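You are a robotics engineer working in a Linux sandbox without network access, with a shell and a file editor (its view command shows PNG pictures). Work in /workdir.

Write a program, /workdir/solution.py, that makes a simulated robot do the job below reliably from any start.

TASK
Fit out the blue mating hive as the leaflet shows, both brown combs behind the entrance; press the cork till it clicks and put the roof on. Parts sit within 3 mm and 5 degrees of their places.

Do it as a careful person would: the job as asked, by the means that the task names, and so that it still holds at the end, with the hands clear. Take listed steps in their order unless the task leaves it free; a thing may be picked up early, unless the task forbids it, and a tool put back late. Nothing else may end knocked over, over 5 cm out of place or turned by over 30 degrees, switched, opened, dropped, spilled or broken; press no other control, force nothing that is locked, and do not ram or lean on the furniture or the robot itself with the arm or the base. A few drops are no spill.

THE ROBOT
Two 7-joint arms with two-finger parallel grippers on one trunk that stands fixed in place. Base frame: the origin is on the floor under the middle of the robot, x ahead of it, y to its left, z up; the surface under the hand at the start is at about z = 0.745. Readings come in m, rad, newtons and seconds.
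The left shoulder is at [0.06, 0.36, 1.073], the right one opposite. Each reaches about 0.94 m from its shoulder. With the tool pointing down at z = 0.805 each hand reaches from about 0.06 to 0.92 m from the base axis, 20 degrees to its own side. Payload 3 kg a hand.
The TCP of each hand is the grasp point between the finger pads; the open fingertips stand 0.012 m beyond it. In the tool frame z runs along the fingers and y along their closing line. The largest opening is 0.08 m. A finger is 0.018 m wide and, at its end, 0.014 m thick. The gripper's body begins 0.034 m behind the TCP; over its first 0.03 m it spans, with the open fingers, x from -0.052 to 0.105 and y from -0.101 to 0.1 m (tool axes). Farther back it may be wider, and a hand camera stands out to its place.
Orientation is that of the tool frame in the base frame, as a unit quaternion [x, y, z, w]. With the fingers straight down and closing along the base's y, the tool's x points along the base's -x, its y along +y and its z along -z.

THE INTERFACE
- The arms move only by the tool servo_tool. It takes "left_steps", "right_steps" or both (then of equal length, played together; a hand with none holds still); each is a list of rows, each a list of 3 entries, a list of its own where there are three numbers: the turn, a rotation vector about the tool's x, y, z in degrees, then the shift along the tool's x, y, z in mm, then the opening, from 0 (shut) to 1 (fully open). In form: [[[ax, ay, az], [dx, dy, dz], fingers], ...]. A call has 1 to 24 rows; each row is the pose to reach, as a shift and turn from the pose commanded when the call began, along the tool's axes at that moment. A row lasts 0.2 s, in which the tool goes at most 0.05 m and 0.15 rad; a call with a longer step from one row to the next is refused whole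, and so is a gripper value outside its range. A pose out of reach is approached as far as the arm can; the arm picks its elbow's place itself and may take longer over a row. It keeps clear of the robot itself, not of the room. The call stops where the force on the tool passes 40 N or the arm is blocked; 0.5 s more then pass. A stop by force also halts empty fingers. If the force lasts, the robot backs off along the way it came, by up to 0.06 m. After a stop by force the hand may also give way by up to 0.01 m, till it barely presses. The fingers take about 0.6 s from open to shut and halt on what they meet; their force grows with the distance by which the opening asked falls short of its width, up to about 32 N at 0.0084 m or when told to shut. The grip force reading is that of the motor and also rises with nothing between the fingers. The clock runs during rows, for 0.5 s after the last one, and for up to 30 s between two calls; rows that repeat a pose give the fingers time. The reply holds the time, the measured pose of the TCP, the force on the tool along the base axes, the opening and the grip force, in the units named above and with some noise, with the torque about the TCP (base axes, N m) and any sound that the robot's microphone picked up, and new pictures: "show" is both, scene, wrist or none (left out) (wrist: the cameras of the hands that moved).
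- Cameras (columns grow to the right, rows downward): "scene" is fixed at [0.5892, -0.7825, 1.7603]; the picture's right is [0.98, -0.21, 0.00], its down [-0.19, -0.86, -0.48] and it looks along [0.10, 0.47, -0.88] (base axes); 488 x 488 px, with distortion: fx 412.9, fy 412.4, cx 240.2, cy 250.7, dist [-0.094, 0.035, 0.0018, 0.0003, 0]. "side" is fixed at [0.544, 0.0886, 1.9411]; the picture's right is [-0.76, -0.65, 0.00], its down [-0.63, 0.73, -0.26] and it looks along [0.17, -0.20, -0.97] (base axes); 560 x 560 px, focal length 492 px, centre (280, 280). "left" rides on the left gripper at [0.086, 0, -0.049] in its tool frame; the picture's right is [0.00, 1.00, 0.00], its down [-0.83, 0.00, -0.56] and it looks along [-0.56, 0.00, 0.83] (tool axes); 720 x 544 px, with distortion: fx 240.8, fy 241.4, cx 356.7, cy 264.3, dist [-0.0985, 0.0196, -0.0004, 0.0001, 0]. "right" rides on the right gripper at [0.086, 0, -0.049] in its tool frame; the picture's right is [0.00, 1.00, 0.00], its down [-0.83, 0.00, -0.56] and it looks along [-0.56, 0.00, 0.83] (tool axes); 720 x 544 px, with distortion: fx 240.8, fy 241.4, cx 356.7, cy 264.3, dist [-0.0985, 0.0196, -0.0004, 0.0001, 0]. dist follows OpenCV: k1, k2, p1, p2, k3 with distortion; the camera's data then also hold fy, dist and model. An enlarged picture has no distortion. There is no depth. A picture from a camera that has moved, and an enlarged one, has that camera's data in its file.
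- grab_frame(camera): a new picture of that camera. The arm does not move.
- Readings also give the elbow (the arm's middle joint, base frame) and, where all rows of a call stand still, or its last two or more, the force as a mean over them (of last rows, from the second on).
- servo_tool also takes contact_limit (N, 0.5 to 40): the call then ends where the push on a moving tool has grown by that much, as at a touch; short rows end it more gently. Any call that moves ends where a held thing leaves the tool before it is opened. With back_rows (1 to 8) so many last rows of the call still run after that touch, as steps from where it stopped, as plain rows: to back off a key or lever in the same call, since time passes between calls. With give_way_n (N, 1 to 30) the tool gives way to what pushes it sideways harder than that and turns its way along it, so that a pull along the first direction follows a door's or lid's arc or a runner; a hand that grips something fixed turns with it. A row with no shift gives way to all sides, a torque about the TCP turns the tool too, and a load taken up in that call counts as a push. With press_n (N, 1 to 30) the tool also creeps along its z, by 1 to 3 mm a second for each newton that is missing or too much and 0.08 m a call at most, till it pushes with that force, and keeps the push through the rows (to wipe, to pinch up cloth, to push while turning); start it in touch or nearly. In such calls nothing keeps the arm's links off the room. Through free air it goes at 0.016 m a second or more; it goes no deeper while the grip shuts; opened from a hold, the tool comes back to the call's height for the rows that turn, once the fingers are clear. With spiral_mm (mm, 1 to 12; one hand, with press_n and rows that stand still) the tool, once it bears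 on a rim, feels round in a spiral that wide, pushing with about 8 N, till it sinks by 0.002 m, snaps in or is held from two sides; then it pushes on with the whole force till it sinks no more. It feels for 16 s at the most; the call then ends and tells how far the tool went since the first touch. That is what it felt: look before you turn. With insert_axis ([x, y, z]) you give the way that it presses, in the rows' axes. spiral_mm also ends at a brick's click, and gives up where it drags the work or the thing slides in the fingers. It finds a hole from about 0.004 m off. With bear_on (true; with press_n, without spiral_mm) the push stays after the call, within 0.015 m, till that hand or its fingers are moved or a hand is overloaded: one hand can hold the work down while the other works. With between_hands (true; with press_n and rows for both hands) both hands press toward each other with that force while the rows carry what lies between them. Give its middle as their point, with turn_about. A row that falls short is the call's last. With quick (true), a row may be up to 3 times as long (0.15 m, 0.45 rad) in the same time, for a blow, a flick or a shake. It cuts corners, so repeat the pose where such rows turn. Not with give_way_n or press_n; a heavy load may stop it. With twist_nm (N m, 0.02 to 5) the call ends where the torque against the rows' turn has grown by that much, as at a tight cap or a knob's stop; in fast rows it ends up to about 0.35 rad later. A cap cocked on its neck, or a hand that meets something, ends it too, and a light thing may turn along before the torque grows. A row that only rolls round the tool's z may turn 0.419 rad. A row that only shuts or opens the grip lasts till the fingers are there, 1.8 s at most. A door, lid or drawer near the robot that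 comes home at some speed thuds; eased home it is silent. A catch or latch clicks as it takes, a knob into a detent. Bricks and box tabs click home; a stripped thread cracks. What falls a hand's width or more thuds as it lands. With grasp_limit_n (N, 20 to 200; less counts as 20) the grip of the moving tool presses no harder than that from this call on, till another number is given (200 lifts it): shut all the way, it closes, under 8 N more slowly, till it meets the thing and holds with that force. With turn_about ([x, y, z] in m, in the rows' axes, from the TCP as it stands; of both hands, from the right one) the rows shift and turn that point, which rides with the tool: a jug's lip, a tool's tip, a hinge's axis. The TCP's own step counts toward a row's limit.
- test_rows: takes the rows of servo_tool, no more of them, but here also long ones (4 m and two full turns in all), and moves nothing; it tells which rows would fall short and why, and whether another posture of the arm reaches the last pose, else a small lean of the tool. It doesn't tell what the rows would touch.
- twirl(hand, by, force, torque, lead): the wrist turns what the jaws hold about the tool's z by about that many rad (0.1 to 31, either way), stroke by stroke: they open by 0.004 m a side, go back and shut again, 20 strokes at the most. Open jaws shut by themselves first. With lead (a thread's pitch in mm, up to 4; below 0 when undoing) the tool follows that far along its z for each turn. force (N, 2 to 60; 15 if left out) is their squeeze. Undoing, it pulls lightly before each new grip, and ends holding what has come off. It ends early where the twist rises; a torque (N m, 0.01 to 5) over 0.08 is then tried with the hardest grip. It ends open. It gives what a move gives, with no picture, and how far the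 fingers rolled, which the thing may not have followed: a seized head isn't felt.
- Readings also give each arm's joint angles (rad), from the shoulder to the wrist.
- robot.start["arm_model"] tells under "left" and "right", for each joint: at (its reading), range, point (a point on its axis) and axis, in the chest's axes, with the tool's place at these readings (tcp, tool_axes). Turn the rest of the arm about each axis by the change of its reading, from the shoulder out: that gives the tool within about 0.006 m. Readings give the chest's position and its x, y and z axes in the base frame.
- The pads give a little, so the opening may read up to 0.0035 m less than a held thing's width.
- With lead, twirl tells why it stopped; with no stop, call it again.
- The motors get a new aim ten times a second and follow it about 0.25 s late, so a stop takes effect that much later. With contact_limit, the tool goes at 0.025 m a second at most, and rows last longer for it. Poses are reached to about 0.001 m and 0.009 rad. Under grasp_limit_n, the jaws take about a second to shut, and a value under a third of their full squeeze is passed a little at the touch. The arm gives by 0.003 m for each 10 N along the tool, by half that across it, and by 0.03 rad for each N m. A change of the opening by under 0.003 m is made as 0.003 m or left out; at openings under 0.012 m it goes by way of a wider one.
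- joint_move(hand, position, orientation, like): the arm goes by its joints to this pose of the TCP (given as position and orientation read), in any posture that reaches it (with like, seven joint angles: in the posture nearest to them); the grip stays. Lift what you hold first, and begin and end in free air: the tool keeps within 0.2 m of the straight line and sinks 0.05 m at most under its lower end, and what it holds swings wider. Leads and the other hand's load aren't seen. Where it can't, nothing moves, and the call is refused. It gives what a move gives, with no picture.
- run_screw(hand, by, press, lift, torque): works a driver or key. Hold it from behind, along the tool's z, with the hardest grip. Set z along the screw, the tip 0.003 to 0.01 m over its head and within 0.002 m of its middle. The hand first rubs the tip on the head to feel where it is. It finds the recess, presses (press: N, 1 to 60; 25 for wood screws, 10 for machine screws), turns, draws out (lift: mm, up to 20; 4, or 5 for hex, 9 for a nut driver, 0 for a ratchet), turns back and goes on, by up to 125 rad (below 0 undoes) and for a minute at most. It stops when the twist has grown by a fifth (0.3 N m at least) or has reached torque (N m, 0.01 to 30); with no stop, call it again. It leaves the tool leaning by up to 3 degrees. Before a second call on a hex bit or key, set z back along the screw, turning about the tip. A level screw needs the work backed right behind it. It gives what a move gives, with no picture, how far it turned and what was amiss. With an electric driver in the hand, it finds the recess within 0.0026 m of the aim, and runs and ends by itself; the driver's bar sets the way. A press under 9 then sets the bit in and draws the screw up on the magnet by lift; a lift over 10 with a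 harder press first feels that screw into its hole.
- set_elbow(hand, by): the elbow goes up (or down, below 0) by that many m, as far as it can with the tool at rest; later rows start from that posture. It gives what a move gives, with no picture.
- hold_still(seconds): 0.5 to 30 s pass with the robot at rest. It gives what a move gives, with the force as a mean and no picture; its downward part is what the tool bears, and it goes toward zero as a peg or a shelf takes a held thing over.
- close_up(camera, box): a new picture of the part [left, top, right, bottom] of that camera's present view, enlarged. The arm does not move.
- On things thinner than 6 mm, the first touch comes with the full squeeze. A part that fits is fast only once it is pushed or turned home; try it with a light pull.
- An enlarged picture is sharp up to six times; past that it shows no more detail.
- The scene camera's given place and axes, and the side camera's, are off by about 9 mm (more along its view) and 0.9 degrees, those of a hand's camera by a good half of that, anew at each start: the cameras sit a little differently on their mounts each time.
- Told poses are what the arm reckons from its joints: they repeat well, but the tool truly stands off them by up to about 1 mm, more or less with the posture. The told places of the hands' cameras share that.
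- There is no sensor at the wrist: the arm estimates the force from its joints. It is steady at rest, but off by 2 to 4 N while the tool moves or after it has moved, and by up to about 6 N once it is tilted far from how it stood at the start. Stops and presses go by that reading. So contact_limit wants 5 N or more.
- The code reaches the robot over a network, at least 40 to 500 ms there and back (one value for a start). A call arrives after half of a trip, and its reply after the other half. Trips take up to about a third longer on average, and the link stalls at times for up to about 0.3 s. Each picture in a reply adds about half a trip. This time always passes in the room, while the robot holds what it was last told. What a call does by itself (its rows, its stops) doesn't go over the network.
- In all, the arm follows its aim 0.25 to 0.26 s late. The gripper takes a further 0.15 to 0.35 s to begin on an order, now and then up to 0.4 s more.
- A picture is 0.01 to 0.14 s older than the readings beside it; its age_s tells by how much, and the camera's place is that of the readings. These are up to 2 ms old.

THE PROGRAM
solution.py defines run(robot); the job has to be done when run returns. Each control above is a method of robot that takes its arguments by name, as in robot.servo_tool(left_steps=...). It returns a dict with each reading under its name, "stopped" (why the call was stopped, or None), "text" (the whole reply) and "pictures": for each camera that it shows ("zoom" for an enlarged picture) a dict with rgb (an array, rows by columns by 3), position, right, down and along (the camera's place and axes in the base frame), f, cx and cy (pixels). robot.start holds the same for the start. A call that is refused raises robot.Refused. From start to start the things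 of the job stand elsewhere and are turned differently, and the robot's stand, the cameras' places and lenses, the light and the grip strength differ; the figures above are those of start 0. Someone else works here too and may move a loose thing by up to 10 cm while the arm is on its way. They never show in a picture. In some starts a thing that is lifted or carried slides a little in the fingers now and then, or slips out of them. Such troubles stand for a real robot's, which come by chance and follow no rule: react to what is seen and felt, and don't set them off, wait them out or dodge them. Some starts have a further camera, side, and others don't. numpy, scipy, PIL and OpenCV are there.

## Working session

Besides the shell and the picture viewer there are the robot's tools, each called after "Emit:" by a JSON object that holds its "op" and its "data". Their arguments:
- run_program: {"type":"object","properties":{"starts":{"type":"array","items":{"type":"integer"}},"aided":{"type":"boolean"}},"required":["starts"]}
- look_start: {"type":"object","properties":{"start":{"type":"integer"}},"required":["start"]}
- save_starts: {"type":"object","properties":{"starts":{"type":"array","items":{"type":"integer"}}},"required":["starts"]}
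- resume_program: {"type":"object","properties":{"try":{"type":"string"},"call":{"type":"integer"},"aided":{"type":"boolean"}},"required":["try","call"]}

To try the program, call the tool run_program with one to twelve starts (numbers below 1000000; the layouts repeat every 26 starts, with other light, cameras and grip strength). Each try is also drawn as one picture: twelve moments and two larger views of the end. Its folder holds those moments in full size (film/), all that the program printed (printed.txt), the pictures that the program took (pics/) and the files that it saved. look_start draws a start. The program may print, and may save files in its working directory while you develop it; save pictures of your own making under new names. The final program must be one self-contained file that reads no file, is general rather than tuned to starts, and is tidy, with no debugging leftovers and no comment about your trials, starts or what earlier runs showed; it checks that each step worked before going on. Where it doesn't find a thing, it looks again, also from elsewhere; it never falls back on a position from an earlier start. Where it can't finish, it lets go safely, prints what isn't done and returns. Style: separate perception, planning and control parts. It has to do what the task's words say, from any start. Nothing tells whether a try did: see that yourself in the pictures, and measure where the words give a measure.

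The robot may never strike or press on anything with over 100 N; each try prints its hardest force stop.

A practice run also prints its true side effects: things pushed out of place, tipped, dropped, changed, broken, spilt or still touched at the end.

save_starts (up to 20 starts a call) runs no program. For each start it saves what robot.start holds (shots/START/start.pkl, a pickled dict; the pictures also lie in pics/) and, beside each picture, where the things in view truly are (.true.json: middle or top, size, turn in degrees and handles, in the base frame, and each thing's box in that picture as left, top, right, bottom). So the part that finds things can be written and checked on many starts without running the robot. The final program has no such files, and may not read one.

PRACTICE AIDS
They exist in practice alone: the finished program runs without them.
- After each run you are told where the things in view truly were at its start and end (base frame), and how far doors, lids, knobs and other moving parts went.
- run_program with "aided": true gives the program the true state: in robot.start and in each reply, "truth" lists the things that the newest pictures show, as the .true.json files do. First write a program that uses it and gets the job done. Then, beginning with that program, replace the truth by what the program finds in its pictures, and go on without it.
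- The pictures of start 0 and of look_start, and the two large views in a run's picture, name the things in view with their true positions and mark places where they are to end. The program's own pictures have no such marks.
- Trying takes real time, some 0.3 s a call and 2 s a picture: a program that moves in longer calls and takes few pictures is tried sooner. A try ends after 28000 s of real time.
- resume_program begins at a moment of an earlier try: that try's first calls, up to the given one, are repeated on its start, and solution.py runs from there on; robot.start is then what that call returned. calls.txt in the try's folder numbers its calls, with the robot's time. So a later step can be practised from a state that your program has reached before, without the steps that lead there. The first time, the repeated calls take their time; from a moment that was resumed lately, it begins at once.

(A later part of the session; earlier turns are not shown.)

```bash
cd /workdir && cat dev.py t_log.py t56.py; cat mkres.py; cat br.sh pr.sh
```

```text
"""development helpers: load the source parts, draw overlays, fit shape parameters"""
import glob,json,os,pickle,sys,time
from PIL import Image, ImageDraw
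from tools_mont import mont
for _f in sorted(glob.glob('/workdir/src/*.py')): exec(compile(open(_f).read(),_f,'exec'))
from base import load
np.set_printoptions(suppress=True,linewidth=170,precision=3)
TOLD=pose(np.array([[0,1,0],[-0.8275,0,-0.5614],[-0.5614,0,0.8275]]).T,(0.08635,0,-0.0484))
def picview(path,mount,opening=0.08):
    v=View(load(path),mount)
    v.tool=v.told@inverse(TOLD)
    if opening is not None: v.robot_parts=[Body('gripper',gripper_solid(opening),v.tool)]
    return v
def draw(view,bodies,others=(),scale=1,edges=True,crop=False):
    im=cv2.resize(view.rgb,None,fx=scale,fy=scale,interpolation=cv2.INTER_CUBIC).copy();allp=[]
    for b in bodies:
        s=outline(b,view,[o for o in list(bodies)+list(others) if o is not b and o.name!=b.name],1500)
        if not len(s.local): continue
        px=view.project(apply(b.pose,s.local));allp.append(px)
        off,w,tt=find_edges(view,px,s,3);w=w*tt
        for p,o,ww in zip(px,off,w):
            c=(0,255,0) if abs(o)<1.3 and ww>0.3 else (255,0,255)
            cv2.circle(im,tuple(int(round(a*16)) for a in (p*scale-0.5)),12,c,-1,cv2.LINE_AA,4)
    if crop and allp:
        a=np.vstack(allp)*scale;lo=np.maximum(a.min(0)-20,0).astype(int);hi=(a.max(0)+20).astype(int);im=im[lo[1]:hi[1],lo[0]:hi[0]]
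    return im
def show(T): return f'{(T[:3,3]*1000).round(1)} yaw {yaw_of(T)/DEG:.2f} tilt {tilt_of(T)/DEG:.2f}'
def showm(m): return f'{(m.error[:3]*1000).round(2)} {(m.error[3:]/DEG).round(3)}'
NAMES={'hive':'mating hive body','frame board':'frame board','roof board':'hive roof board','feeder':'hive feeder','fondant':'bee fondant','excluder':'queen excluder','gate':'entrance gate','inner cover':'inner cover','cell holder':'queen cell holder','cork':'feed hole cork','roof':'hive roof','brown':'brown comb frame','yellow':'yellow foundation frame'}
from tools_truth import truth
EXTRA={(1,'roof board'):(.773,.157,-73),(1,'frame board'):(.73,-.545,-90),(2,'roof board'):(.805,.155,-82),(4,'roof board'):(.772,.133,-85),(8,'roof board'):(.85,.27,-90),(8,'frame board'):(.78,-.445,-90),(9,'roof board'):(.791,.234,-87),(9,'frame board'):(.735,-.433,-87),(10,'frame board'):(.78,-.445,-90),(3,'frame board'):(.735,-.499,-91),(4,'frame board'):(.73,-.545,-90)}
def true_of(s,name):
    r=[t for t in truth(s) if t['name']==NAMES[name if name in NAMES else name.split()[0]]]
    if not r: x,y,a=EXTRA[s,name];r=[dict(centre=[x,y,.79 if name=='frame board' else .751],yaw=a,tilt=0)]
    return r
def miss(s,name,T):
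    m=apply(T,KINDS[name].solid.centre);t=min(true_of(s,name),key=lambda t:norm(m-t['centre']))
    per=360/KINDS[name].spins;dy=(np.arctan2(T[1,0],T[0,0])/DEG-t['yaw']+per/2)%per-per/2
    return (m-t['centre'])*1000,dy,tilt_of(T)/DEG-t['tilt']
def sm(s,name,T):
    d,y,t=miss(s,name,T);return f'({d[0]:.1f},{d[1]:.1f},{d[2]:.1f}|{y:.0f},{t:.0f})'
def survey_log(s):
    log=pickle.load(open(glob.glob(f'runs/00[89]_start{s}/log.pkl')[0],'rb'));ms={h:Mount((4*MM,4*MM,8*MM),.6*DEG) for h in('left','right')};V=[]
    for l in log:
        v=View(l,ms[l['side']]);v.robot_parts=[Body('gripper',gripper_solid(.08),v.told@inverse(CAMERA_ON_TOOL))];V.append(v)
    return V,ms
SS=(0,1,2,3,4,5,7,8,9,10)
def calibrated(s,cache={}):
    V,ms=survey_log(s);f=f'v/cal{s}.pkl'
    if not os.path.exists(f):
        t=true_of(s,'hive')[0];res={}
        for side,idx in(('right',(2,3,4)),('left',(7,8,9))):
            e=Estimate(body_of('hive',upright(*t['centre'][:2],TABLE,t['yaw']*DEG)@at_mm(0,12.5,0)),doubt(15,.05,.02,5))
            for _ in range(3): fit([e],[V[i] for i in idx],(),(12,8,5,3,2,1.2,.7,.6),[ms[side]],200)
            res[side]=ms[side].error
        pickle.dump((res,e.body.pose),open(f,'wb'))
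    res,T=pickle.load(open(f,'rb'))
    for k in ms: ms[k].error=res[k]
    return V,ms,body_of('hive',T)
def upright_truth(s,name):
    return [upright(*t['centre'],t['yaw']*DEG)@shift(*-KINDS[name].solid.centre) for t in true_of(s,name) if t['tilt']<5]
def known(s):
    return {n:body_of(n,T) for n,T in pickle.load(open(f'v/w{s}.pkl','rb')).items()}

def at_mm(x,y,z): return shift(x*MM,y*MM,z*MM)
class FakeRobot:
    def __init__(s,n): s.start=pickle.load(open(f'shots/{n}/start.pkl','rb'))
def fake_arms(n):
    r=FakeRobot(n);return [Arm(r,h) for h in('left','right')]
def showleg(l):
    if l is None: return 'NONE'
    t=l.start@l.grasp.hold
    return f'{l.arm.side[0]} c={l.cost:.1f} w={l.grasp.width/MM:.0f} tcp={(l.grasp.hold[:3,3]/MM).round().astype(int).tolist()} lean={lean_of(t)/DEG:.0f} hd={heading_of(t)/DEG:.0f} -> {l.where.base}'
def why(arm,name,at,relief,drop):
    G=grasps_of(KINDS[name]);tw=twins_of(name,at);T=(tw[:,None]@np.array([g.hold for g in G])).reshape(-1,4,4);G=G*len(tw)
    idx=np.flatnonzero(lean_of(T)<MOST_LEAN);rows=[]
    if not len(idx):print('no lean');return
    hi=T[idx].copy();hi[:,2,3]=CARRY_LEVEL;ok=arm.chain.reaches(T[idx]);okh=arm.chain.reaches(hi)
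    for i,a,b in zip(idx,ok,okh):
        g=G[i];f=relief.rise(T[i:i+1],finger_solid(round(g.opening/MM)).skin(3*MM),1)[0]+.5*MM;p=relief.rise(T[i:i+1],PALM.skin(11*MM),5)[0]+1.5*MM
        rows.append((max(f,p)+(not a)*.05+(not b)*.02,f'w{g.width/MM:.0f} tcp={(g.hold[:3,3]/MM).round().astype(int).tolist()} lean {lean_of(T[i])/DEG:.0f} hd {heading_of(T[i])/DEG:.0f} finger {f/MM:.1f} palm {p/MM:.1f} ik {a} {b}'))
    print(name,arm.side,len(idx),'span %.3f'%arm.chain.span(at[:3,3]));[print('    ',r[1]) for r in sorted(rows)[:3]]
def runlog(run,lo=0,hi=10**6):
    L=pickle.load(open(glob.glob(f'runs/{run}*/log.pkl')[0],'rb'));out={}
    for l in [l for l in L if lo<=l['n']<=hi]:
        l['rgb']=cv2.imdecode(l['rgb'],cv2.IMREAD_UNCHANGED);out[l['n']]=l
    last={l['side']:l['mount'] for l in L};ms={}
    for h in last: ms[h]=Mount((4*MM,4*MM,8*MM),.6*DEG);ms[h].error=last[h].copy()
    V={}
    for n,l in out.items():
        v=View(l,ms[l['side']]);v.tool=v.told@inverse(CAMERA_ON_TOOL);v.robot_parts=[Body('gripper',gripper_solid(l['width']),v.tool)];v.number=n
        v.world=World();v.world.bodies={k:body_of(k,T) for k,T in l['world'].items()};v.world.bases=dict(l['bases'])
        v.load=l['held'] and body_of(l['held'][0],v.tool@l['held'][1]);v.side=l['side'];v.arm_tool=v.tool
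        if l.get('other'):
            t,wd,h=l['other'];v.robot_parts.append(Body('gripper',gripper_solid(wd),t))
            if h: v.load=body_of(h[0],t@h[1]);v.arm_tool=t
        if v.load: v.robot_parts.append(v.load)
        v.truth=l.get('truth');V[n]=v
    return V,ms
def fit_shape(build,params,items,mounts=(),free=None,reaches=(2,1.5,1,0.7,0.5,0.5),sd=2):
    """items: list of (Estimate, views, others); all share the solid build(**params)"""
    free=free or list(params);p0=dict(params);params=dict(params)
    for reach_mm in reaches:
        solid=build(**params);D=[]
        for k in free:
            q=dict(params);q[k]+=0.01;D.append((build(**q).points-solid.points)/0.01)
        D=np.array(D);n=len(free);size=n+6*len(items)+6*len(mounts);M=[];E=solid.points[solid.edge_ends];ab=E[:,1]-E[:,0]
        for i,(e,views,others) in enumerate(items):
            e.body.solid=solid
            for v in views:
                s=outline(e.body,v,others,600)
                if not len(s.local):continue
                reach=max(2.5,reach_mm*MM/v.pixel_size(e.body.middle));px=v.project(apply(e.body.pose,s.local))
                off,w,tt=find_edges(v,px,s,reach);w=w*tt
                t=np.clip(((s.local[:,None]-E[:,0])*ab).sum(2)/(ab**2).sum(1),0,1);k=np.linalg.norm(E[:,0]+t[...,None]*ab-s.local[:,None],axis=2).argmin(1)
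                sh=t[np.arange(len(k)),k];en=solid.edge_ends[k]
                dl=D[:,en[:,0]]*(1-sh)[None,:,None]+D[:,en[:,1]]*sh[None,:,None]
                M.append((i,v,s,px+off[:,None]*s.normal,w,reach,dl))
        for it in range(5):
            N=np.zeros((size,size));g=np.zeros(size)
            for i,v,s,t,w,reach,dl in M:
                b=items[i][0].body;r,jb,jm=edge_equations(v,items[i][0],s,t);J=np.zeros((len(r),size))
                J[:,:n]=np.einsum('pnk,nk->np',dl,jb[:,:3]@b.pose[:3,:3]);J[:,n+6*i:n+6*i+6]=jb
                if v.mount in mounts: a=n+6*len(items)+6*list(mounts).index(v.mount);J[:,a:a+6]=jm
                sc=max(0.4*reach,1);W=w*s.worth/(1+(r/sc)**2)**2/(2*sc)**2;N+=J.T@(J*W[:,None]);g+=J.T@(r*W)
            N[:n,:n]+=np.eye(n)/sd**2;g[:n]+=np.array([params[k]-p0[k] for k in free])/sd**2
            for i,(e,_,_) in enumerate(items):
                bl=slice(n+6*i,n+6*i+6);ax=np.kron(np.eye(2),e.axes);S=ax@np.diag(e.doubt**-2.)@ax.T
                off=np.r_[e.body.middle-apply(e.expected,e.body.solid.centre),rotvec(e.body.pose[:3,:3]@e.expected[:3,:3].T)]
                N[bl,bl]+=S;g[bl]+=S@off
            for i,m in enumerate(mounts):
                bl=slice(n+6*len(items)+6*i,n+6*len(items)+6*i+6);N[bl,bl]+=np.diag(m.doubt**-2.);g[bl]+=m.error/m.doubt**2
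            st=-np.linalg.solve(N,g)
            for k,d in zip(free,st):params[k]+=d
            for m in M: m[2].local=m[2].local+np.einsum('pnk,p->nk',m[6],st[:n])
            for (e,_,_),c in zip(items,st[n:].reshape(-1,6)):
                mid=e.body.middle;e.body.pose=pose(rot(c[3:]),mid+c[:3])@shift(*-mid)@e.body.pose
            for m,c in zip(mounts,st[n+6*len(items):].reshape(-1,6)):m.error=m.error+c
    sds=np.sqrt(np.diag(np.linalg.inv(N)))
    print(', '.join(f'{k}={params[k]:.2f}({s:.2f})' for k,s in zip(free,sds)))
    for e,_,_ in items: e.body.solid=build(**params)
    return params
def level(T,z): return upright(T[0,3],T[1,3],z,yaw_of(T))
# ---- development tail: logs fits and saves overlays
import pickle,time,os,traceback
from PIL import Image
np.set_printoptions(suppress=True,linewidth=170,precision=2)
_J=[];_T0=time.time();_N=[0];_LOG=[];_JOB=[None];_TRUTH={}
_NAMES={'hive':'mating hive body','frame board':'frame board','roof board':'hive roof board','feeder':'hive feeder','fondant':'bee fondant','excluder':'queen excluder','gate':'entrance gate','inner cover':'inner cover','cell holder':'queen cell holder','cork':'feed hole cork','roof':'hive roof','brown':'brown comb frame','yellow':'yellow foundation frame'}
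_MSG=[];_print=print
def print(*a,**k):
    _print(*a,**k)
    if not str(a[0]).startswith(('[',' ')):_MSG.append(str(a[0])[:70])
def _p(*a): print(f'[{_N[0]} {time.time()-_T0:.0f}s]',*a,flush=True)
def _d(a,b,frame=None):
    R=np.eye(3) if frame is None else frame[:3,:3]
    return f'{((a[:3,3]-b[:3,3])@R*1000).round(1)} {(rotvec(a[:3,:3]@b[:3,:3].T)@R/DEG).round(1)}'
def _tr(name,T):
    r=_TRUTH.get(_NAMES[name if name in _NAMES else name.split()[0]])
    if not r: return ''
    m=apply(T,KINDS[name].solid.centre);t=min(r,key=lambda t:norm(m-t['centre']))
    return f" true{((m-t['centre'])*1000).round(1)} tilt {tilt_of(T)/DEG:.0f}/{t['tilt']}"
def _draw(tag,views,bodies,others):
    for k,view in enumerate(views):
        im=view.rgb.copy();n=0
        for b in bodies:
            s=outline(b,view,[o for o in list(bodies)+list(others) if o is not b and o.name!=b.name],700)
            if not len(s.local): continue
            px=view.project(apply(b.pose,s.local));off,w,tt=find_edges(view,px,s,3);w=w*tt;n+=len(px)
            for p,o,ww in zip(px,off,w):
                cv2.circle(im,tuple(int(round(a*16)) for a in (p-0.5)),14,(0,255,0) if abs(o)<1.5 and ww>0.3 else (255,0,255),-1,cv2.LINE_AA,4)
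        if n or len(views)<3: Image.fromarray(im).save(f'o{view.number:03d}_{tag.replace(" ","")}.jpg',quality=85)
class _Spy:
    def __init__(s,r): s._r=r;s.start=r.start;s.Refused=r.Refused
    def __getattr__(s,n):
        f=getattr(s._r,n)
        def g(**k):
            r=f(**k);_N[0]+=1
            if 'left_position' in r:_J.append((_N[0],n,r['time_s'],[(r[s+'_position'],r[s+'_orientation'],r[s+'_joint angles'],r[s+'_elbow'],r[s+'_width']) for s in('left','right')]))
            if r.get('truth'):
                tr=r['truth'];names={t['name'] for t in tr}
                for nm in names:_TRUTH[nm]=[t for t in tr if t['name']==nm]
            extra=[l for l in r['text'].split('\n') if 'joints allow' not in l and not l.startswith(('time_s','left_','right_','chest','Picture','picture','truth'))and l.strip()]
            if n=='servo_tool' and (r['stopped'] or extra):
                side='left' if 'left_steps' in k else 'right'
                _p('   reply',r['stopped'],' | '.join(extra)[:260],'F',np.array(r[side+'_ft_force']),'z %.1f'%(r[side+'_position'][2]*1000))
            return r
        return g
_look=Arm.look
def _look2(self,*a,**k):
    v=_look(self,*a,**k);v.number=_N[0];w=_JOB[0].world
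    _LOG.append(dict(n=_N[0],side=self.side,rgb=cv2.imencode('.png',v.rgb)[1],position=v.told[:3,3],right=v.told[:3,0],down=v.told[:3,1],along=v.told[:3,2],f=v.focal,cx=v.centre[0],cy=v.centre[1],width=self.width,mount=self.mount.error.copy(),other=[(a.tool,a.width,a.held and (a.held.name,a.held.pose)) for a in _JOB[0].mover.arms if a is not self][0],held=self.held and (self.held.name,self.held.pose),world={n:b.pose for n,b in w.bodies.items()},bases=dict(w.bases),truth=dict(_TRUTH)))
    return v
Arm.look=_look2
_fit=fit;_LAST=[None]
def fit(e,*a,**k):
    _fit(e,*a,**k)
    if _LAST[0] is None:_LAST[0]=e[0]
_follow=follow;_fit_near=fit_near;_NEAR=[]
def fit_near(*a):
    _NEAR.append(_fit_near(*a));return _NEAR[-1]
def follow(world,name,views):
    old=world[name].pose;_NEAR.clear();r=_follow(world,name,views);e=_NEAR[0]
    _p('follow',name,r,f'{e.support:.2f}/{e.expected_worth:.0f} a{e.assent:.2f}',_d(e.body.pose,old,old),_tr(name,e.body.pose))
    if len(views)<4:_draw('f'+name,views,[e.body],world.without(name))
    return r
_locate=locate
def locate(world,name,views,*a):
    r=_locate(world,name,views,*a)
    _p('locate',name,f'{r:.2f}',world.bases.get(name,''),(world[name].middle*1000).round() if r else '',f'yaw {yaw_of(world[name].pose)/DEG:.0f}' if r else '',_tr(name,world[name].pose) if r else '')
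    if r and views[0].number>25:_draw('l'+name,views,[world[name]],world.without(name))
    return r
_fit_load=fit_load
def fit_load(load,tool,views,others):
    e=_fit_load(load,tool,views,others);_p('load',load.name,f'{e.support:.2f}/{e.expected_worth:.0f}',_d(e.body.pose,load.pose,tool),_tr(load.name,e.body.pose))
    _draw('h'+load.name,views,[e.body],others);return e
_pin=pin
def pin(view,body,others):
    _LAST[0]=None;r=_pin(view,body,others);_p('pin',f'{_LAST[0].support:.2f}',(view.mount.error[:3]/MM).round(1),(view.mount.error[3:]/DEG).round(2));return r
_share=colour_share
def colour_share(body,views,others,*a):
    r=_share(body,views,others,*a)
    if a:_p('share',body.name,f'{r:.2f}')
    return r
_fit_seated=fit_seated
def fit_seated(world,name,where,views):
    e=_fit_seated(world,name,where,views)
    if e:
        g=min(twins_of(name,world.goal(where)),key=lambda t:angle_between(t,e.body.pose));w,a=offset_of(name,e.body.pose,g)
        _p('SEAT',name,f'{e.support:.2f}/{e.expected_worth:.0f} off {w/MM:.1f}mm {a/DEG:.1f}deg',_d(e.body.pose,g,g),_tr(name,e.body.pose));_draw('s'+name,views,[e.body],world.without(name))
    return e
def _wrap(cls,name,before=None,after=None):
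    f=getattr(cls,name)
    def g(self,*a,**k):
        if before:_p(name,before(self,*a))
        r=f(self,*a,**k)
        if after:_p(name,'->',after(self,r,*a))
        return r
    setattr(cls,name,g)
def _leg(l):
    if l is None: return 'NONE'
    t=l.start@l.grasp.hold;e=_JOB[0].world.goal(l.where)@l.grasp.hold
    return f'{l.arm.side[0]} c={l.cost:.1f} w={l.grasp.width/MM:.0f} tcp={(l.grasp.hold[:3,3]/MM).round().astype(int).tolist()} lean={lean_of(t)/DEG:.0f} hd={heading_of(t)/DEG:.0f} to {l.where.base} lean={lean_of(e)/DEG:.0f} hd={heading_of(e)/DEG:.0f}'
_wrap(Planner,'from_table',after=lambda s,r,*a:_leg(r));_wrap(Planner,'from_hand',after=lambda s,r,*a:_leg(r))
_wrap(Scout,'calibrate',after=lambda s,r,arm,*a:f'{arm.side} {r} {(arm.mount.error[:3]*1000).round(1)} {(arm.mount.error[3:]/DEG).round(2)}'+_tr('hive',s.world['hive'].pose))
_wrap(Hands,'grip',after=lambda s,r,arm,*a:f'width {arm.width/MM:.1f} F {arm.force}')
_wrap(Hands,'insert',after=lambda s,r,arm,where,side:f'{r} above seat {_d(arm.load.pose,s.world.goal(where),s.world.goal(where))} F {arm.force}')
_wrap(Arm,'unwind',before=lambda a,t:f'{a.side} {a.joints}',after=lambda a,r,t:f'{a.joints}')
_wrap(Hands,'slide',before=lambda s,n,l:_leg(l)+f' {l.where.seat[:2,3]} {yaw_of(l.where.seat)/DEG:.0f}')
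_wrap(Hands,'stroke',before=lambda s,a,t,n,w,f:f'{n} {w/MM} lean {lean_of(t)/DEG:.0f}');_wrap(Hands,'drag',before=lambda s,n:n);_wrap(Hands,'put_aside',before=lambda s,a:a.held.name)
_wrap(Hands,'press',after=lambda s,r,*a:[a.clicked for a in s.mover.arms]);_wrap(Hands,'draw_out',before=lambda s,n,l:f'c={l.cost:.1f} w={l.grasp.width/MM:.0f} lean={lean_of(l.start@l.grasp.hold)/DEG:.0f} hd={heading_of(l.start@l.grasp.hold)/DEG:.0f}')
_wrap(Hands,'shove',before=lambda s,n,v:f'{v.arm.side[0]} c={v.cost:.1f} o={v.opening} at {(v.tool[:3,3]*1000).round()} lean {lean_of(v.tool)/DEG:.0f} hd {heading_of(v.tool)/DEG:.0f} way {(v.way*1000).round()}')
_SNAPS={}
def _snap(job,name):
    w=job.world
    if name not in _SNAPS:
        st={k:v for k,v in job.mover.arms[0].robot.start.items() if k in('arm_model','chest axes','chest position')}
        st['pictures']={a.side:{k:(v.shape if k=='rgb' else v) for k,v in a.lens.items()} for a in job.mover.arms}
        _SNAPS[name]=dict(n=_N[0],start=st,poses={n:b.pose for n,b in w.bodies.items()},bases=dict(w.bases),unsure=set(w.unsure),table=w.table,done=list(job.done),
          arms=[dict(error=a.mount.error.copy(),aim=a.aim,opening=a.opening,reply={k:v for k,v in a.reply.items() if k.startswith(a.side)}) for a in job.mover.arms])
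        pickle.dump(_SNAPS,open('snaps.pkl','wb'))
    return '=========== '+name+' '+' '.join(str(a.joints[:3].round(1)) for a in job.mover.arms)
_wrap(Job,"step",before=_snap)
_init=Job.__init__
def _init2(self,robot):_init(self,robot);_JOB[0]=self
Job.__init__=_init2
_run=run
def run(robot):
    try:_run(_Spy(robot))
    except Exception: print(traceback.format_exc())
    finally:
        print(' '*3000+'|'.join(m for m in _MSG)[-400:]); pickle.dump(_LOG,open('log.pkl','wb'));pickle.dump(_J,open('joints.pkl','wb'));_p('end')
from dev import *
V,ms=runlog('040_start66',72,180)
print(sorted(V))
ns=[n for n in sorted(V) if n in (74,76,78,80,82,84,86,88,90,134,136,174,176)]
w=V[82].world;others=w.without('fondant');views=[V[n] for n in ns]
e=recognise('fondant',[V[n] for n in (78,80,82)],others)
print(show(e.body.pose),e.body.middle,e.support,e.assent,clearance(e.body,others))
e=Estimate(e.body,doubt(10,10,10,10));fit([e],views,others,(5,3,2,1,.6))
print(show(e.body.pose),e.body.middle,e.support,e.assent,clearance(e.body,others),e.body.pose[:3,:3], (inverse(w['hive'].pose)@e.body.pose))
pickle.dump(e.body.pose,open('/tmp/f66.pkl','wb'))
ims=[]
for n in (78,80,82,84,86,88):
    f=f'/tmp/d{n}.png';Image.fromarray(draw(V[n],[e.body],others,crop=True)).save(f);ims.append(f)
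os.system('python3 tools_mont.py /tmp/m.jpg 3 450 '+' '.join(ims))
"""python3 mkres.py RUN STEP [LAST] [more tails]: builds solution.py to resume at that step"""
import sys,glob,pickle,base64,os,json
import numpy as np
run,step=sys.argv[1:3];last=sys.argv[3] if len(sys.argv)>3 else 'roof'
d=glob.glob(f'runs/{run}*')[0];s=pickle.load(open(d+'/snaps.pkl','rb'))[step]
def plain(x):
    if isinstance(x,dict): return {k:plain(v) for k,v in x.items()}
    if isinstance(x,(list,tuple,set)): return [plain(v) for v in x]
    if isinstance(x,np.ndarray): return x.tolist()
    if isinstance(x,np.generic): return x.item()
    return x
open('t_res.py','w').write(f'''
_S={plain(s)!r}
_N[0]=_S['n']
def _init3(self,robot):
    st=dict(_S['start'],text='')
    for a in _S['arms']: st.update(a['reply'])
    for p in st['pictures'].values(): p['rgb']=np.zeros(p['rgb'],np.uint8)
    robot.start=st;_init2(self,robot)
    for a,b in zip(self.mover.arms,_S['arms']): a.mount.error=np.array(b['error']);a.aim=np.array(b['aim']);a.opening=b['opening']
    w=self.world;w.bodies={{n:body_of(n,np.array(T)) for n,T in _S['poses'].items()}};w.bases=dict(_S['bases']);w.unsure=set(_S['unsure']);self.done=list(_S['done']);w.mark_table()
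    if 'table' in _S: w.table=np.array(_S['table'])
Job.__init__=_init3
Scout.survey=Job.prepare=lambda self:None
_names=list(LEAFLET);_todo=_names[_names.index({step!r}):_names.index({last!r})+1]
_step=Job.step
Job.step=lambda self,name:_step(self,name) if name in _todo else True
''')
os.system('python3 build.py t_all.py t_log.py t_res.py '+' '.join(sys.argv[4:]));print('resume',os.path.basename(d),'call',s['n'])
#!/bin/bash
# br.sh RUN: only the telling lines
./pr.sh $1 1 2000 ${2:-170} | grep -vE '\] (pin|share) |follow .* True|calibrate -> .* True|\] grip ->|^ *$|\] load .* 0\.[4-9]|^\[2[0-9] .*locate .* 0\.[5-9]|insert -> True|SEAT .* off [01]\.|step ====' 
#!/bin/bash
# pr.sh RUN [from] [count]
sed -E "s/stopped in row ([0-9]+) \((left|right) hand\): the force on the tool changed by as much as was asked; the commanded pose now lies on the row.s line, as far along as the tool got/touch@\1/g" runs/$1*/printed.txt | tail -n +${2:-1} | head -${3:-400} | cut -c1-${4:-190}
```

```bash
cd /workdir && cat src/c_fitting.py
```

```text
# ======================================================================================
# Perception, part 1: colours, camera views and fitting solids to the edges in pictures
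# ======================================================================================

LONG_EDGE = 40      # pixels past which more of the same straight edge tells little more


def ramp(value, start, end):
    return np.clip((value - start) / (end - start), 0, 1)


def likeness(material, rgb):
    """How much (0 to 1) each pixel looks like the material."""
    colour = COLOURS[material]
    hsv = cv2.cvtColor(np.asarray(rgb, np.float32).reshape(-1, 1, 3), cv2.COLOR_RGB2HSV).reshape(rgb.shape)
    off = np.abs((hsv[..., 0] - colour.hue + 180) % 360 - 180)
    return (ramp(off, colour.spread * 1.3, colour.spread * 0.8) * ramp(hsv[..., 1], *colour.saturation)
            * ramp(hsv[..., 2], *colour.brightness))


class Mount:
    """How a camera truly sits, against its told place: a shift and a turn in its own axes."""

    def __init__(self, shift_doubt, turn_doubt):
        self.error = np.zeros(6)
        self.doubt = np.r_[shift_doubt, [turn_doubt] * 3]

    @property
    def correction(self):
        return pose(rot(self.error[3:]), self.error[:3])


class View:
    """A picture with its camera, and the robot's own parts that may stand in it."""

    def __init__(self, picture, mount):
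        self.rgb = np.asarray(picture["rgb"])[..., :3]
        left, _, right = np.linalg.svd(np.column_stack([picture[axis] for axis in ("right", "down", "along")]))
        self.told = pose(left @ right, picture["position"])
        self.focal = float(picture["f"])
        self.centre = np.array([picture["cx"], picture["cy"]], float)
        self.size = np.array(self.rgb.shape[1::-1])
        if picture.get("dist") is not None:
            lens = np.array([[self.focal, 0, self.centre[0] - 0.5],
                             [0, picture.get("fy", self.focal), self.centre[1] - 0.5], [0, 0, 1]])
            plain = lens.copy()
            plain[1, 1] = self.focal
            self.rgb = cv2.undistort(self.rgb, lens, np.asarray(picture["dist"], float), None, plain)
        self.smooth = cv2.GaussianBlur(self.rgb.astype(np.float32), (0, 0), 0.8)
        self.mount, self.robot_parts = mount, []

    def slopes(self):
        """The brightness slopes (to the right, downward) in each pixel's most telling colour, evened for noise."""
        root = np.sqrt(self.smooth + 20)
        both = np.stack([cv2.Sobel(root, cv2.CV_32F, *order) * 3 for order in ((1, 0), (0, 1))], axis=-1)
        return np.take_along_axis(both, (both ** 2).sum(3).argmax(2)[..., None, None], 2)[:, :, 0]

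    def grain(self):
        """The slope that noise and wood grain alone make in this picture."""
        return float(np.percentile(np.linalg.norm(self.slopes[::3, ::3], axis=2), 35))

    def edges(self):
        """The pixels that lie on edges, a step along the edge from each, and how plain they are."""
        whole = (self.slopes * 10).astype(np.int16)
        least = 15 + 15 * self.grain
        rows, columns = np.nonzero(cv2.Canny(whole[..., 0].copy(), whole[..., 1].copy(), least, least, L2gradient=True))
        slopes = self.slopes[rows, columns]
        plainness = ramp(np.linalg.norm(slopes, axis=1), 1.5 + 1.5 * self.grain, 10 + 3 * self.grain)
        return np.column_stack([columns, rows]) + 0.5, unit(slopes[:, ::-1] * (-1, 1)), plainness

    @property
    def camera(self):
        return self.told @ self.mount.correction

    def project(self, points):
        local = apply(inverse(self.camera), points)
        return self.focal * local[..., :2] / np.maximum(local[..., 2:], 1e-3) + self.centre

    def rays(self, pixels):
        flat = (np.asarray(pixels, float) - self.centre) / self.focal
        return unit(np.concatenate([flat, np.ones(flat.shape[:-1] + (1,))], axis=-1)) @ self.camera[:3, :3].T

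    def on_level(self, pixels, height):
        rays, origin = self.rays(pixels), self.camera[:3, 3]
        return origin + rays * (height - origin[2]) / np.minimum(rays[..., 2:], -1e-3)

    def hits(self, pixels, body, others):
        """What these pixels should show, as cast gives it; the body has the index 0."""
        around = [other for other in (*others, *self.robot_parts) if other.name != body.name]
        return cast(self.camera[:3, 3], self.rays(pixels), [body, *around])

    def inside(self, pixels, margin=0):
        return np.all((pixels > margin) & (pixels < self.size - margin), axis=-1)

    def sample(self, image, pixels):
        grid = (pixels.reshape(-1, 1, 2) - 0.5).astype(np.float32)
        values = [cv2.remap(image, part, None, cv2.INTER_LINEAR, borderMode=cv2.BORDER_REPLICATE)
                  for part in np.array_split(grid, len(grid) // 30000 + 1)]
        return np.concatenate(values).reshape(pixels.shape[:-1] + image.shape[2:])

    def covered(self, bodies, counts):
        """The pixels on and just around those pieces of the bodies that count."""
        mask = np.zeros(self.size[::-1], np.uint8)
        for body in bodies:
            for piece in body.solid.pieces:
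                points = apply(body.pose, piece.points)
                if counts(piece, points):
                    pixels = np.clip(self.project(points), -3000, 3000).astype(np.int32)
                    cv2.fillConvexPoly(mask, cv2.convexHull(pixels), 1)
        return cv2.dilate(mask, np.ones((7, 7))) > 0

    def pixel_size(self, point):
        return max(apply(inverse(self.camera), point)[2], 0.02) / self.focal


@dataclass
class Outline:
    """Points on those edges of a body that a view should show."""
    local: np.ndarray        # in the body's frame
    normal: np.ndarray       # across the edge, in the picture
    materials: np.ndarray    # on the edge's two sides
    worth: np.ndarray        # pixels of edge that each point stands for; fewer on long edges and faint ones

    def select(self, chosen):
        return Outline(*(values[chosen] for values in vars(self).values()))


def outline(body, view, others, count=350):
    solid, eye = body.solid, view.camera[:3, 3]
    ends = solid.points[solid.edge_ends]
    facing = np.einsum("esk,ek->es", solid.edge_normals, apply(inverse(body.pose), eye) - ends.mean(1)) > 0
    gentle = (solid.edge_normals[:, 0] * solid.edge_normals[:, 1]).sum(1) > 0.9
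    ahead = (apply(inverse(view.camera) @ body.pose, ends)[..., 2] > 0.01).all(1)
    edges = np.flatnonzero(np.where(gentle, facing[:, 0] != facing[:, 1], facing.any(1)) & ahead)
    tips = view.project(apply(body.pose, ends[edges]))
    lengths = np.minimum(np.linalg.norm(tips[:, 1] - tips[:, 0], axis=1), 3000)
    counts = np.where(lengths < 3, 0, np.ceil(lengths / max(4.0, lengths.sum() / (3 * count)))).astype(int)
    which = np.repeat(np.arange(len(edges)), counts)
    share = (np.arange(len(which)) - np.repeat(np.cumsum(counts) - counts, counts) + 0.5) / counts[which]
    edge = edges[which]
    local = ends[edge, 0] + share[:, None] * (ends[edge, 1] - ends[edge, 0])
    normal = unit(tips[which, 1] - tips[which, 0]) @ np.array([[0.0, 1], [-1, 0]])
    points = apply(body.pose, local)
    pixels = view.project(points)
    seen = view.inside(pixels, 4)
    local, normal, which, points, pixels = (x[seen] for x in (local, normal, which, points, pixels))

    sides = np.concatenate([pixels - 0.3 * normal, pixels + 0.3 * normal])
    hits = view.hits(sides, body, others)
    length, face, material, owner = (x.reshape(2, len(pixels), *x.shape[1:]).swapaxes(0, 1) for x in hits)
    behind = np.minimum(length, 9.0) - np.linalg.norm(points - eye, axis=1)[:, None]
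    slack = 0.6 * MM + 2 * view.pixel_size(body.middle)
    own, unhidden = owner == 0, behind > -slack
    visible = own.any(1) & unhidden.any(1) & (own | unhidden).all(1)
    real = ((material[:, 0] != material[:, 1]) | ((face[:, 0] * face[:, 1]).sum(1) < 0.9)
            | (behind.max(1) > 2 * slack))
    clear = (material != "robot").all(1)
    shown = visible & real & clear
    worth = lengths[which] / counts[which]
    worth /= 1 + np.bincount(which, worth * shown)[which] / LONG_EDGE
    return Outline(local, normal, material, worth * np.where(material[:, 0] == material[:, 1], 0.4, 1)).select(shown)


def find_edges(view, pixels, shape, reach):
    """For each expected edge: how far off (px) the likeliest edge lies, how plain it is, and how right its colours."""
    steps = np.arange(-int(reach) - 4, int(reach) + 5)
    along = shape.normal @ np.array([[0.0, 1], [-1, 0]])
    grid = pixels[:, None] + steps[:, None] * shape.normal[:, None]
    profile = sum(view.sample(view.smooth, grid + side * along[:, None]) for side in (-1.5, 0, 1.5)) / 3
    slope = np.linalg.norm(profile[:, 2:] - profile[:, :-2], axis=2) / 2
    contrast = slope / np.sqrt(profile[:, 1:-1].max(2) + 20) * 12
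    peak = (slope[:, 2:-2] >= slope[:, 1:-3]) & (slope[:, 2:-2] > slope[:, 3:-1])
    strength = np.where(peak & view.inside(grid[:, 3:-3], 2), contrast[:, 2:-2], 0)
    plainness, tint = ramp(strength, 0.5 + 1.2 * view.grain, 3 + 2.5 * view.grain), np.ones(strength.shape)
    for material in COLOURS.keys() & set(shape.materials.ravel()):
        rows = np.flatnonzero((shape.materials == material).any(1))
        like, expected = likeness(material, profile[rows]), shape.materials[rows] == material
        before, after = np.maximum(like[:, :-6], like[:, 1:-5]), np.maximum(like[:, 5:-1], like[:, 6:])
        for side, seen in enumerate((before, after)):
            tint[rows] *= np.where(expected[:, side, None], 0.1 + 0.9 * ramp(seen, 0, 0.5),
                                   1 - 0.7 * ramp(seen, 0.5, 1) * COLOURS[material].stands_out)
    score = plainness * tint * np.minimum(strength, 25) ** 0.4 * np.exp(-0.5 * (steps[3:-3] / (0.7 * reach)) ** 2)
    rows, best = np.arange(len(pixels)), score.argmax(1)
    left, middle, right = (slope[rows, best + k] for k in (1, 2, 3))
    fraction = np.clip(0.5 * (left - right) / np.minimum(left - 2 * middle + right, -1e-6), -0.5, 0.5)
    return steps[best + 3] + fraction, plainness[rows, best], tint[rows, best]


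@dataclass
class Estimate:
    """A body being fitted: the pose expected of it and how far it may stand off that (shift, turn)."""
    body: Body
    doubt: np.ndarray
    axes: np.ndarray = field(default_factory=lambda: np.eye(3))
    pivot: np.ndarray = None        # the body's point that the shift refers to; its middle if none is given
    expected_worth: float = 0.0     # of its edges in the views
    found_worth: float = 0.0
    bare_worth: float = 0.0         # the same, whatever the colours beside the edges

    def __post_init__(self):
        self.expected = self.body.pose.copy()
        self.body = self.body.at(self.body.pose.copy())
        self.pivot = self.body.solid.centre if self.pivot is None else self.pivot

    @property
    def centre(self):
        return apply(self.body.pose, self.pivot)

    @property
    def support(self):
        """How well the views bear it out, from 0 to 1."""
        return self.found_worth / (self.expected_worth + 10)

    @property
    def assent(self):
        """Like support, for a pose known beforehand: there a full outline also counts in light that spoils colours."""
        return max(self.support, 0.58 * self.bare_worth / (self.expected_worth + 10))


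def doubt(xy_mm, z_mm, tilt_deg, yaw_deg):
    return np.array([xy_mm * MM, xy_mm * MM, z_mm * MM, tilt_deg * DEG, tilt_deg * DEG, yaw_deg * DEG])


def edge_equations(view, estimate, shape, targets):
    """Residuals (px) of outline points against found edges, with derivatives by body pose and camera mount."""
    camera, points = view.camera, apply(estimate.body.pose, shape.local)
    local = apply(inverse(camera), points)
    residual = ((view.project(points) - targets) * shape.normal).sum(1)
    flat = local[:, :2] / local[:, 2:]
    by_local = np.column_stack([shape.normal, -(shape.normal * flat).sum(1)]) * view.focal / local[:, 2:]
    by_point = by_local @ camera[:3, :3].T
    by_body = np.hstack([by_point, np.cross(points - estimate.centre, by_point)])
    return residual, by_body, -np.hstack([by_local, np.cross(local, by_local)])


def fit(estimates, views, others=(), reaches_mm=(4, 2, 1, 0.6), mounts=(), count=350):
    """Move the bodies (and the given camera mounts) till their edges lie on those in the views."""
    size = 6 * (len(estimates) + len(mounts))
    for reach_mm in reaches_mm:
        matches = []
        for index, estimate in enumerate(estimates):
            body = estimate.body
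            for view in views:
                shape = outline(body, view, others, count)
                if len(shape.local):
                    reach = float(np.clip(reach_mm * MM / view.pixel_size(body.middle), 2.5, 60))
                    pixels = view.project(apply(body.pose, shape.local))
                    offset, *weights = find_edges(view, pixels, shape, reach)
                    matches.append((index, view, shape, pixels + offset[:, None] * shape.normal, *weights, reach))
        for tolerance in (0.6, 0.4, 0.3, 0.25):
            normal, gradient = np.zeros((size, size)), np.zeros(size)
            for index, view, shape, targets, plainness, tint, reach in matches:
                residual, by_body, by_mount = edge_equations(view, estimates[index], shape, targets)
                jacobian = np.zeros((len(residual), size))
                jacobian[:, 6 * index:6 * index + 6] = by_body
                if view.mount in mounts:
                    at = 6 * (len(estimates) + list(mounts).index(view.mount))
                    jacobian[:, at:at + 6] = by_mount
                scale = max(tolerance * reach, 0.8)
                weights = plainness * tint * shape.worth / (1 + (residual / scale) ** 2) ** 2 / (2.5 * scale) ** 2
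                normal += jacobian.T @ (jacobian * weights[:, None])
                gradient += jacobian.T @ (residual * weights)
            for index, estimate in enumerate(estimates):
                block, axes = slice(6 * index, 6 * index + 6), np.kron(np.eye(2), estimate.axes)
                stiffness = axes @ np.diag(estimate.doubt ** -2.0) @ axes.T
                off = np.r_[estimate.centre - apply(estimate.expected, estimate.pivot),
                            rotvec(estimate.body.pose[:3, :3] @ estimate.expected[:3, :3].T)]
                normal[block, block] += stiffness
                gradient[block] += stiffness @ off
            for index, mount in enumerate(mounts, len(estimates)):
                block = slice(6 * index, 6 * index + 6)
                normal[block, block] += np.diag(mount.doubt ** -2.0)
                gradient[block] += mount.error / mount.doubt ** 2
            step = -np.linalg.solve(normal, gradient).reshape(-1, 6)
            for estimate, change in zip(estimates, step):
                centre = estimate.centre
                estimate.body.pose = pose(rot(change[3:]), centre + change[:3]) @ shift(*-centre) @ estimate.body.pose
            for mount, change in zip(mounts, step[len(estimates):]):
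                mount.error = mount.error + change
    for estimate in estimates:
        estimate.expected_worth = estimate.found_worth = estimate.bare_worth = 0.0
    for index, view, shape, targets, plainness, tint, _ in matches:
        estimate = estimates[index]
        residual = edge_equations(view, estimate, shape, targets)[0]
        close = np.abs(residual) < max(1.3, 0.55 * MM / view.pixel_size(estimate.body.middle))
        estimate.expected_worth += shape.worth.sum()
        estimate.found_worth += (shape.worth * plainness * tint)[close].sum()
        estimate.bare_worth += (shape.worth * plainness)[close].sum()
```

```bash
cd /workdir && grep -n "roof" runs/040_start68/printed.txt | grep -v "locate roof board" | tail -40 | cut -c1-200; cat ed.py
```

```text
226:[362 1845s] stroke roof [-33.04   5.4    0.  ] lean 10
227:[364 1848s] follow roof False 0.16/425 a0.16 [ 0.1 -1.   0.7] [ 0.9 -0.1  0.5] 
228:roof: the roof is not where it was
229:[368 1856s] locate roof 0.92  [834. 246. 788.] yaw 86 
232:[375 1875s] follow roof True 0.87/308 a0.87 [ 0.2 -0.2 -0.1] [-0.7 -0.  -0.1] 
233:[377 1879s] follow roof True 0.75/305 a0.75 [-0.4  0.   0.3] [0.2 0.1 0. ] 
236:[385 1911s] load roof 0.26/806 [ 2.2 -0.1 -2. ] [ 0.1  1.  -0.4] 
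237:roof: the roof does not show in the fingers as it was taken
240:[389 1926s] load roof 0.35/768 [-1.6 -0.3 -6.9] [ 0.4 -0.5 -0.4] 
244:[395 1951s] load roof 0.29/734 [ 1.6 -0.4 -1. ] [ 0.6  1.1 -0.3] 
248:[401 1980s] load roof 0.24/732 [ 1.4 -0.  -1. ] [ 0.   0.5 -0.1] 
249:roof: the roof does not show in the fingers as it was taken
250:[402 1990s] put_aside roof
251:roof: there is no room to set the roof down
252:[402 1990s] put_aside roof
253:roof: there is no room to set the roof down
254:[402 1990s] put_aside roof
255:roof: there is no room to set the roof down
256:[402 1991s] put_aside roof
257:roof: there is no room to set the roof down
258:[402 1991s] put_aside roof
259:roof: there is no room to set the roof down
260:[402 1991s] put_aside roof
261:roof: there is no room to set the roof down
262:[402 1991s] put_aside roof
263:roof: there is no room to set the roof down
264:[402 1991s] put_aside roof
265:roof: there is no room to set the roof down
266:[402 1992s] put_aside roof
267:roof: there is no room to set the roof down
268:[402 1992s] put_aside roof
269:roof: there is no room to set the roof down
270:[402 1992s] put_aside roof
271:roof: there is no room to set the roof down
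272:[402 1992s] put_aside roof
273:roof: there is no room to set the roof down
274:[402 1993s] put_aside roof
275:there is no room to set the roof down
276:Not done: roof
277:                                                                                                                                                                                                    
def sub(p,a,b,n=1):
    p=p if '/' in p or p.startswith(('t_','dev')) else __import__('glob').glob(f'/workdir/src/{p}_*.py')[0]
    s=open(p).read();assert s.count(a)>=1,(p,a);open(p,'w').write(s.replace(a,b) if n==0 else s.replace(a,b,n))
def cut(p,a,b,new):
    p=p if '/' in p or p.startswith(('t_','dev')) else __import__('glob').glob(f'/workdir/src/{p}_*.py')[0]
    s=open(p).read();i=s.index(a);j=s.index(b,i+1) if b else len(s);open(p,'w').write(s[:i]+new+s[j:])
```

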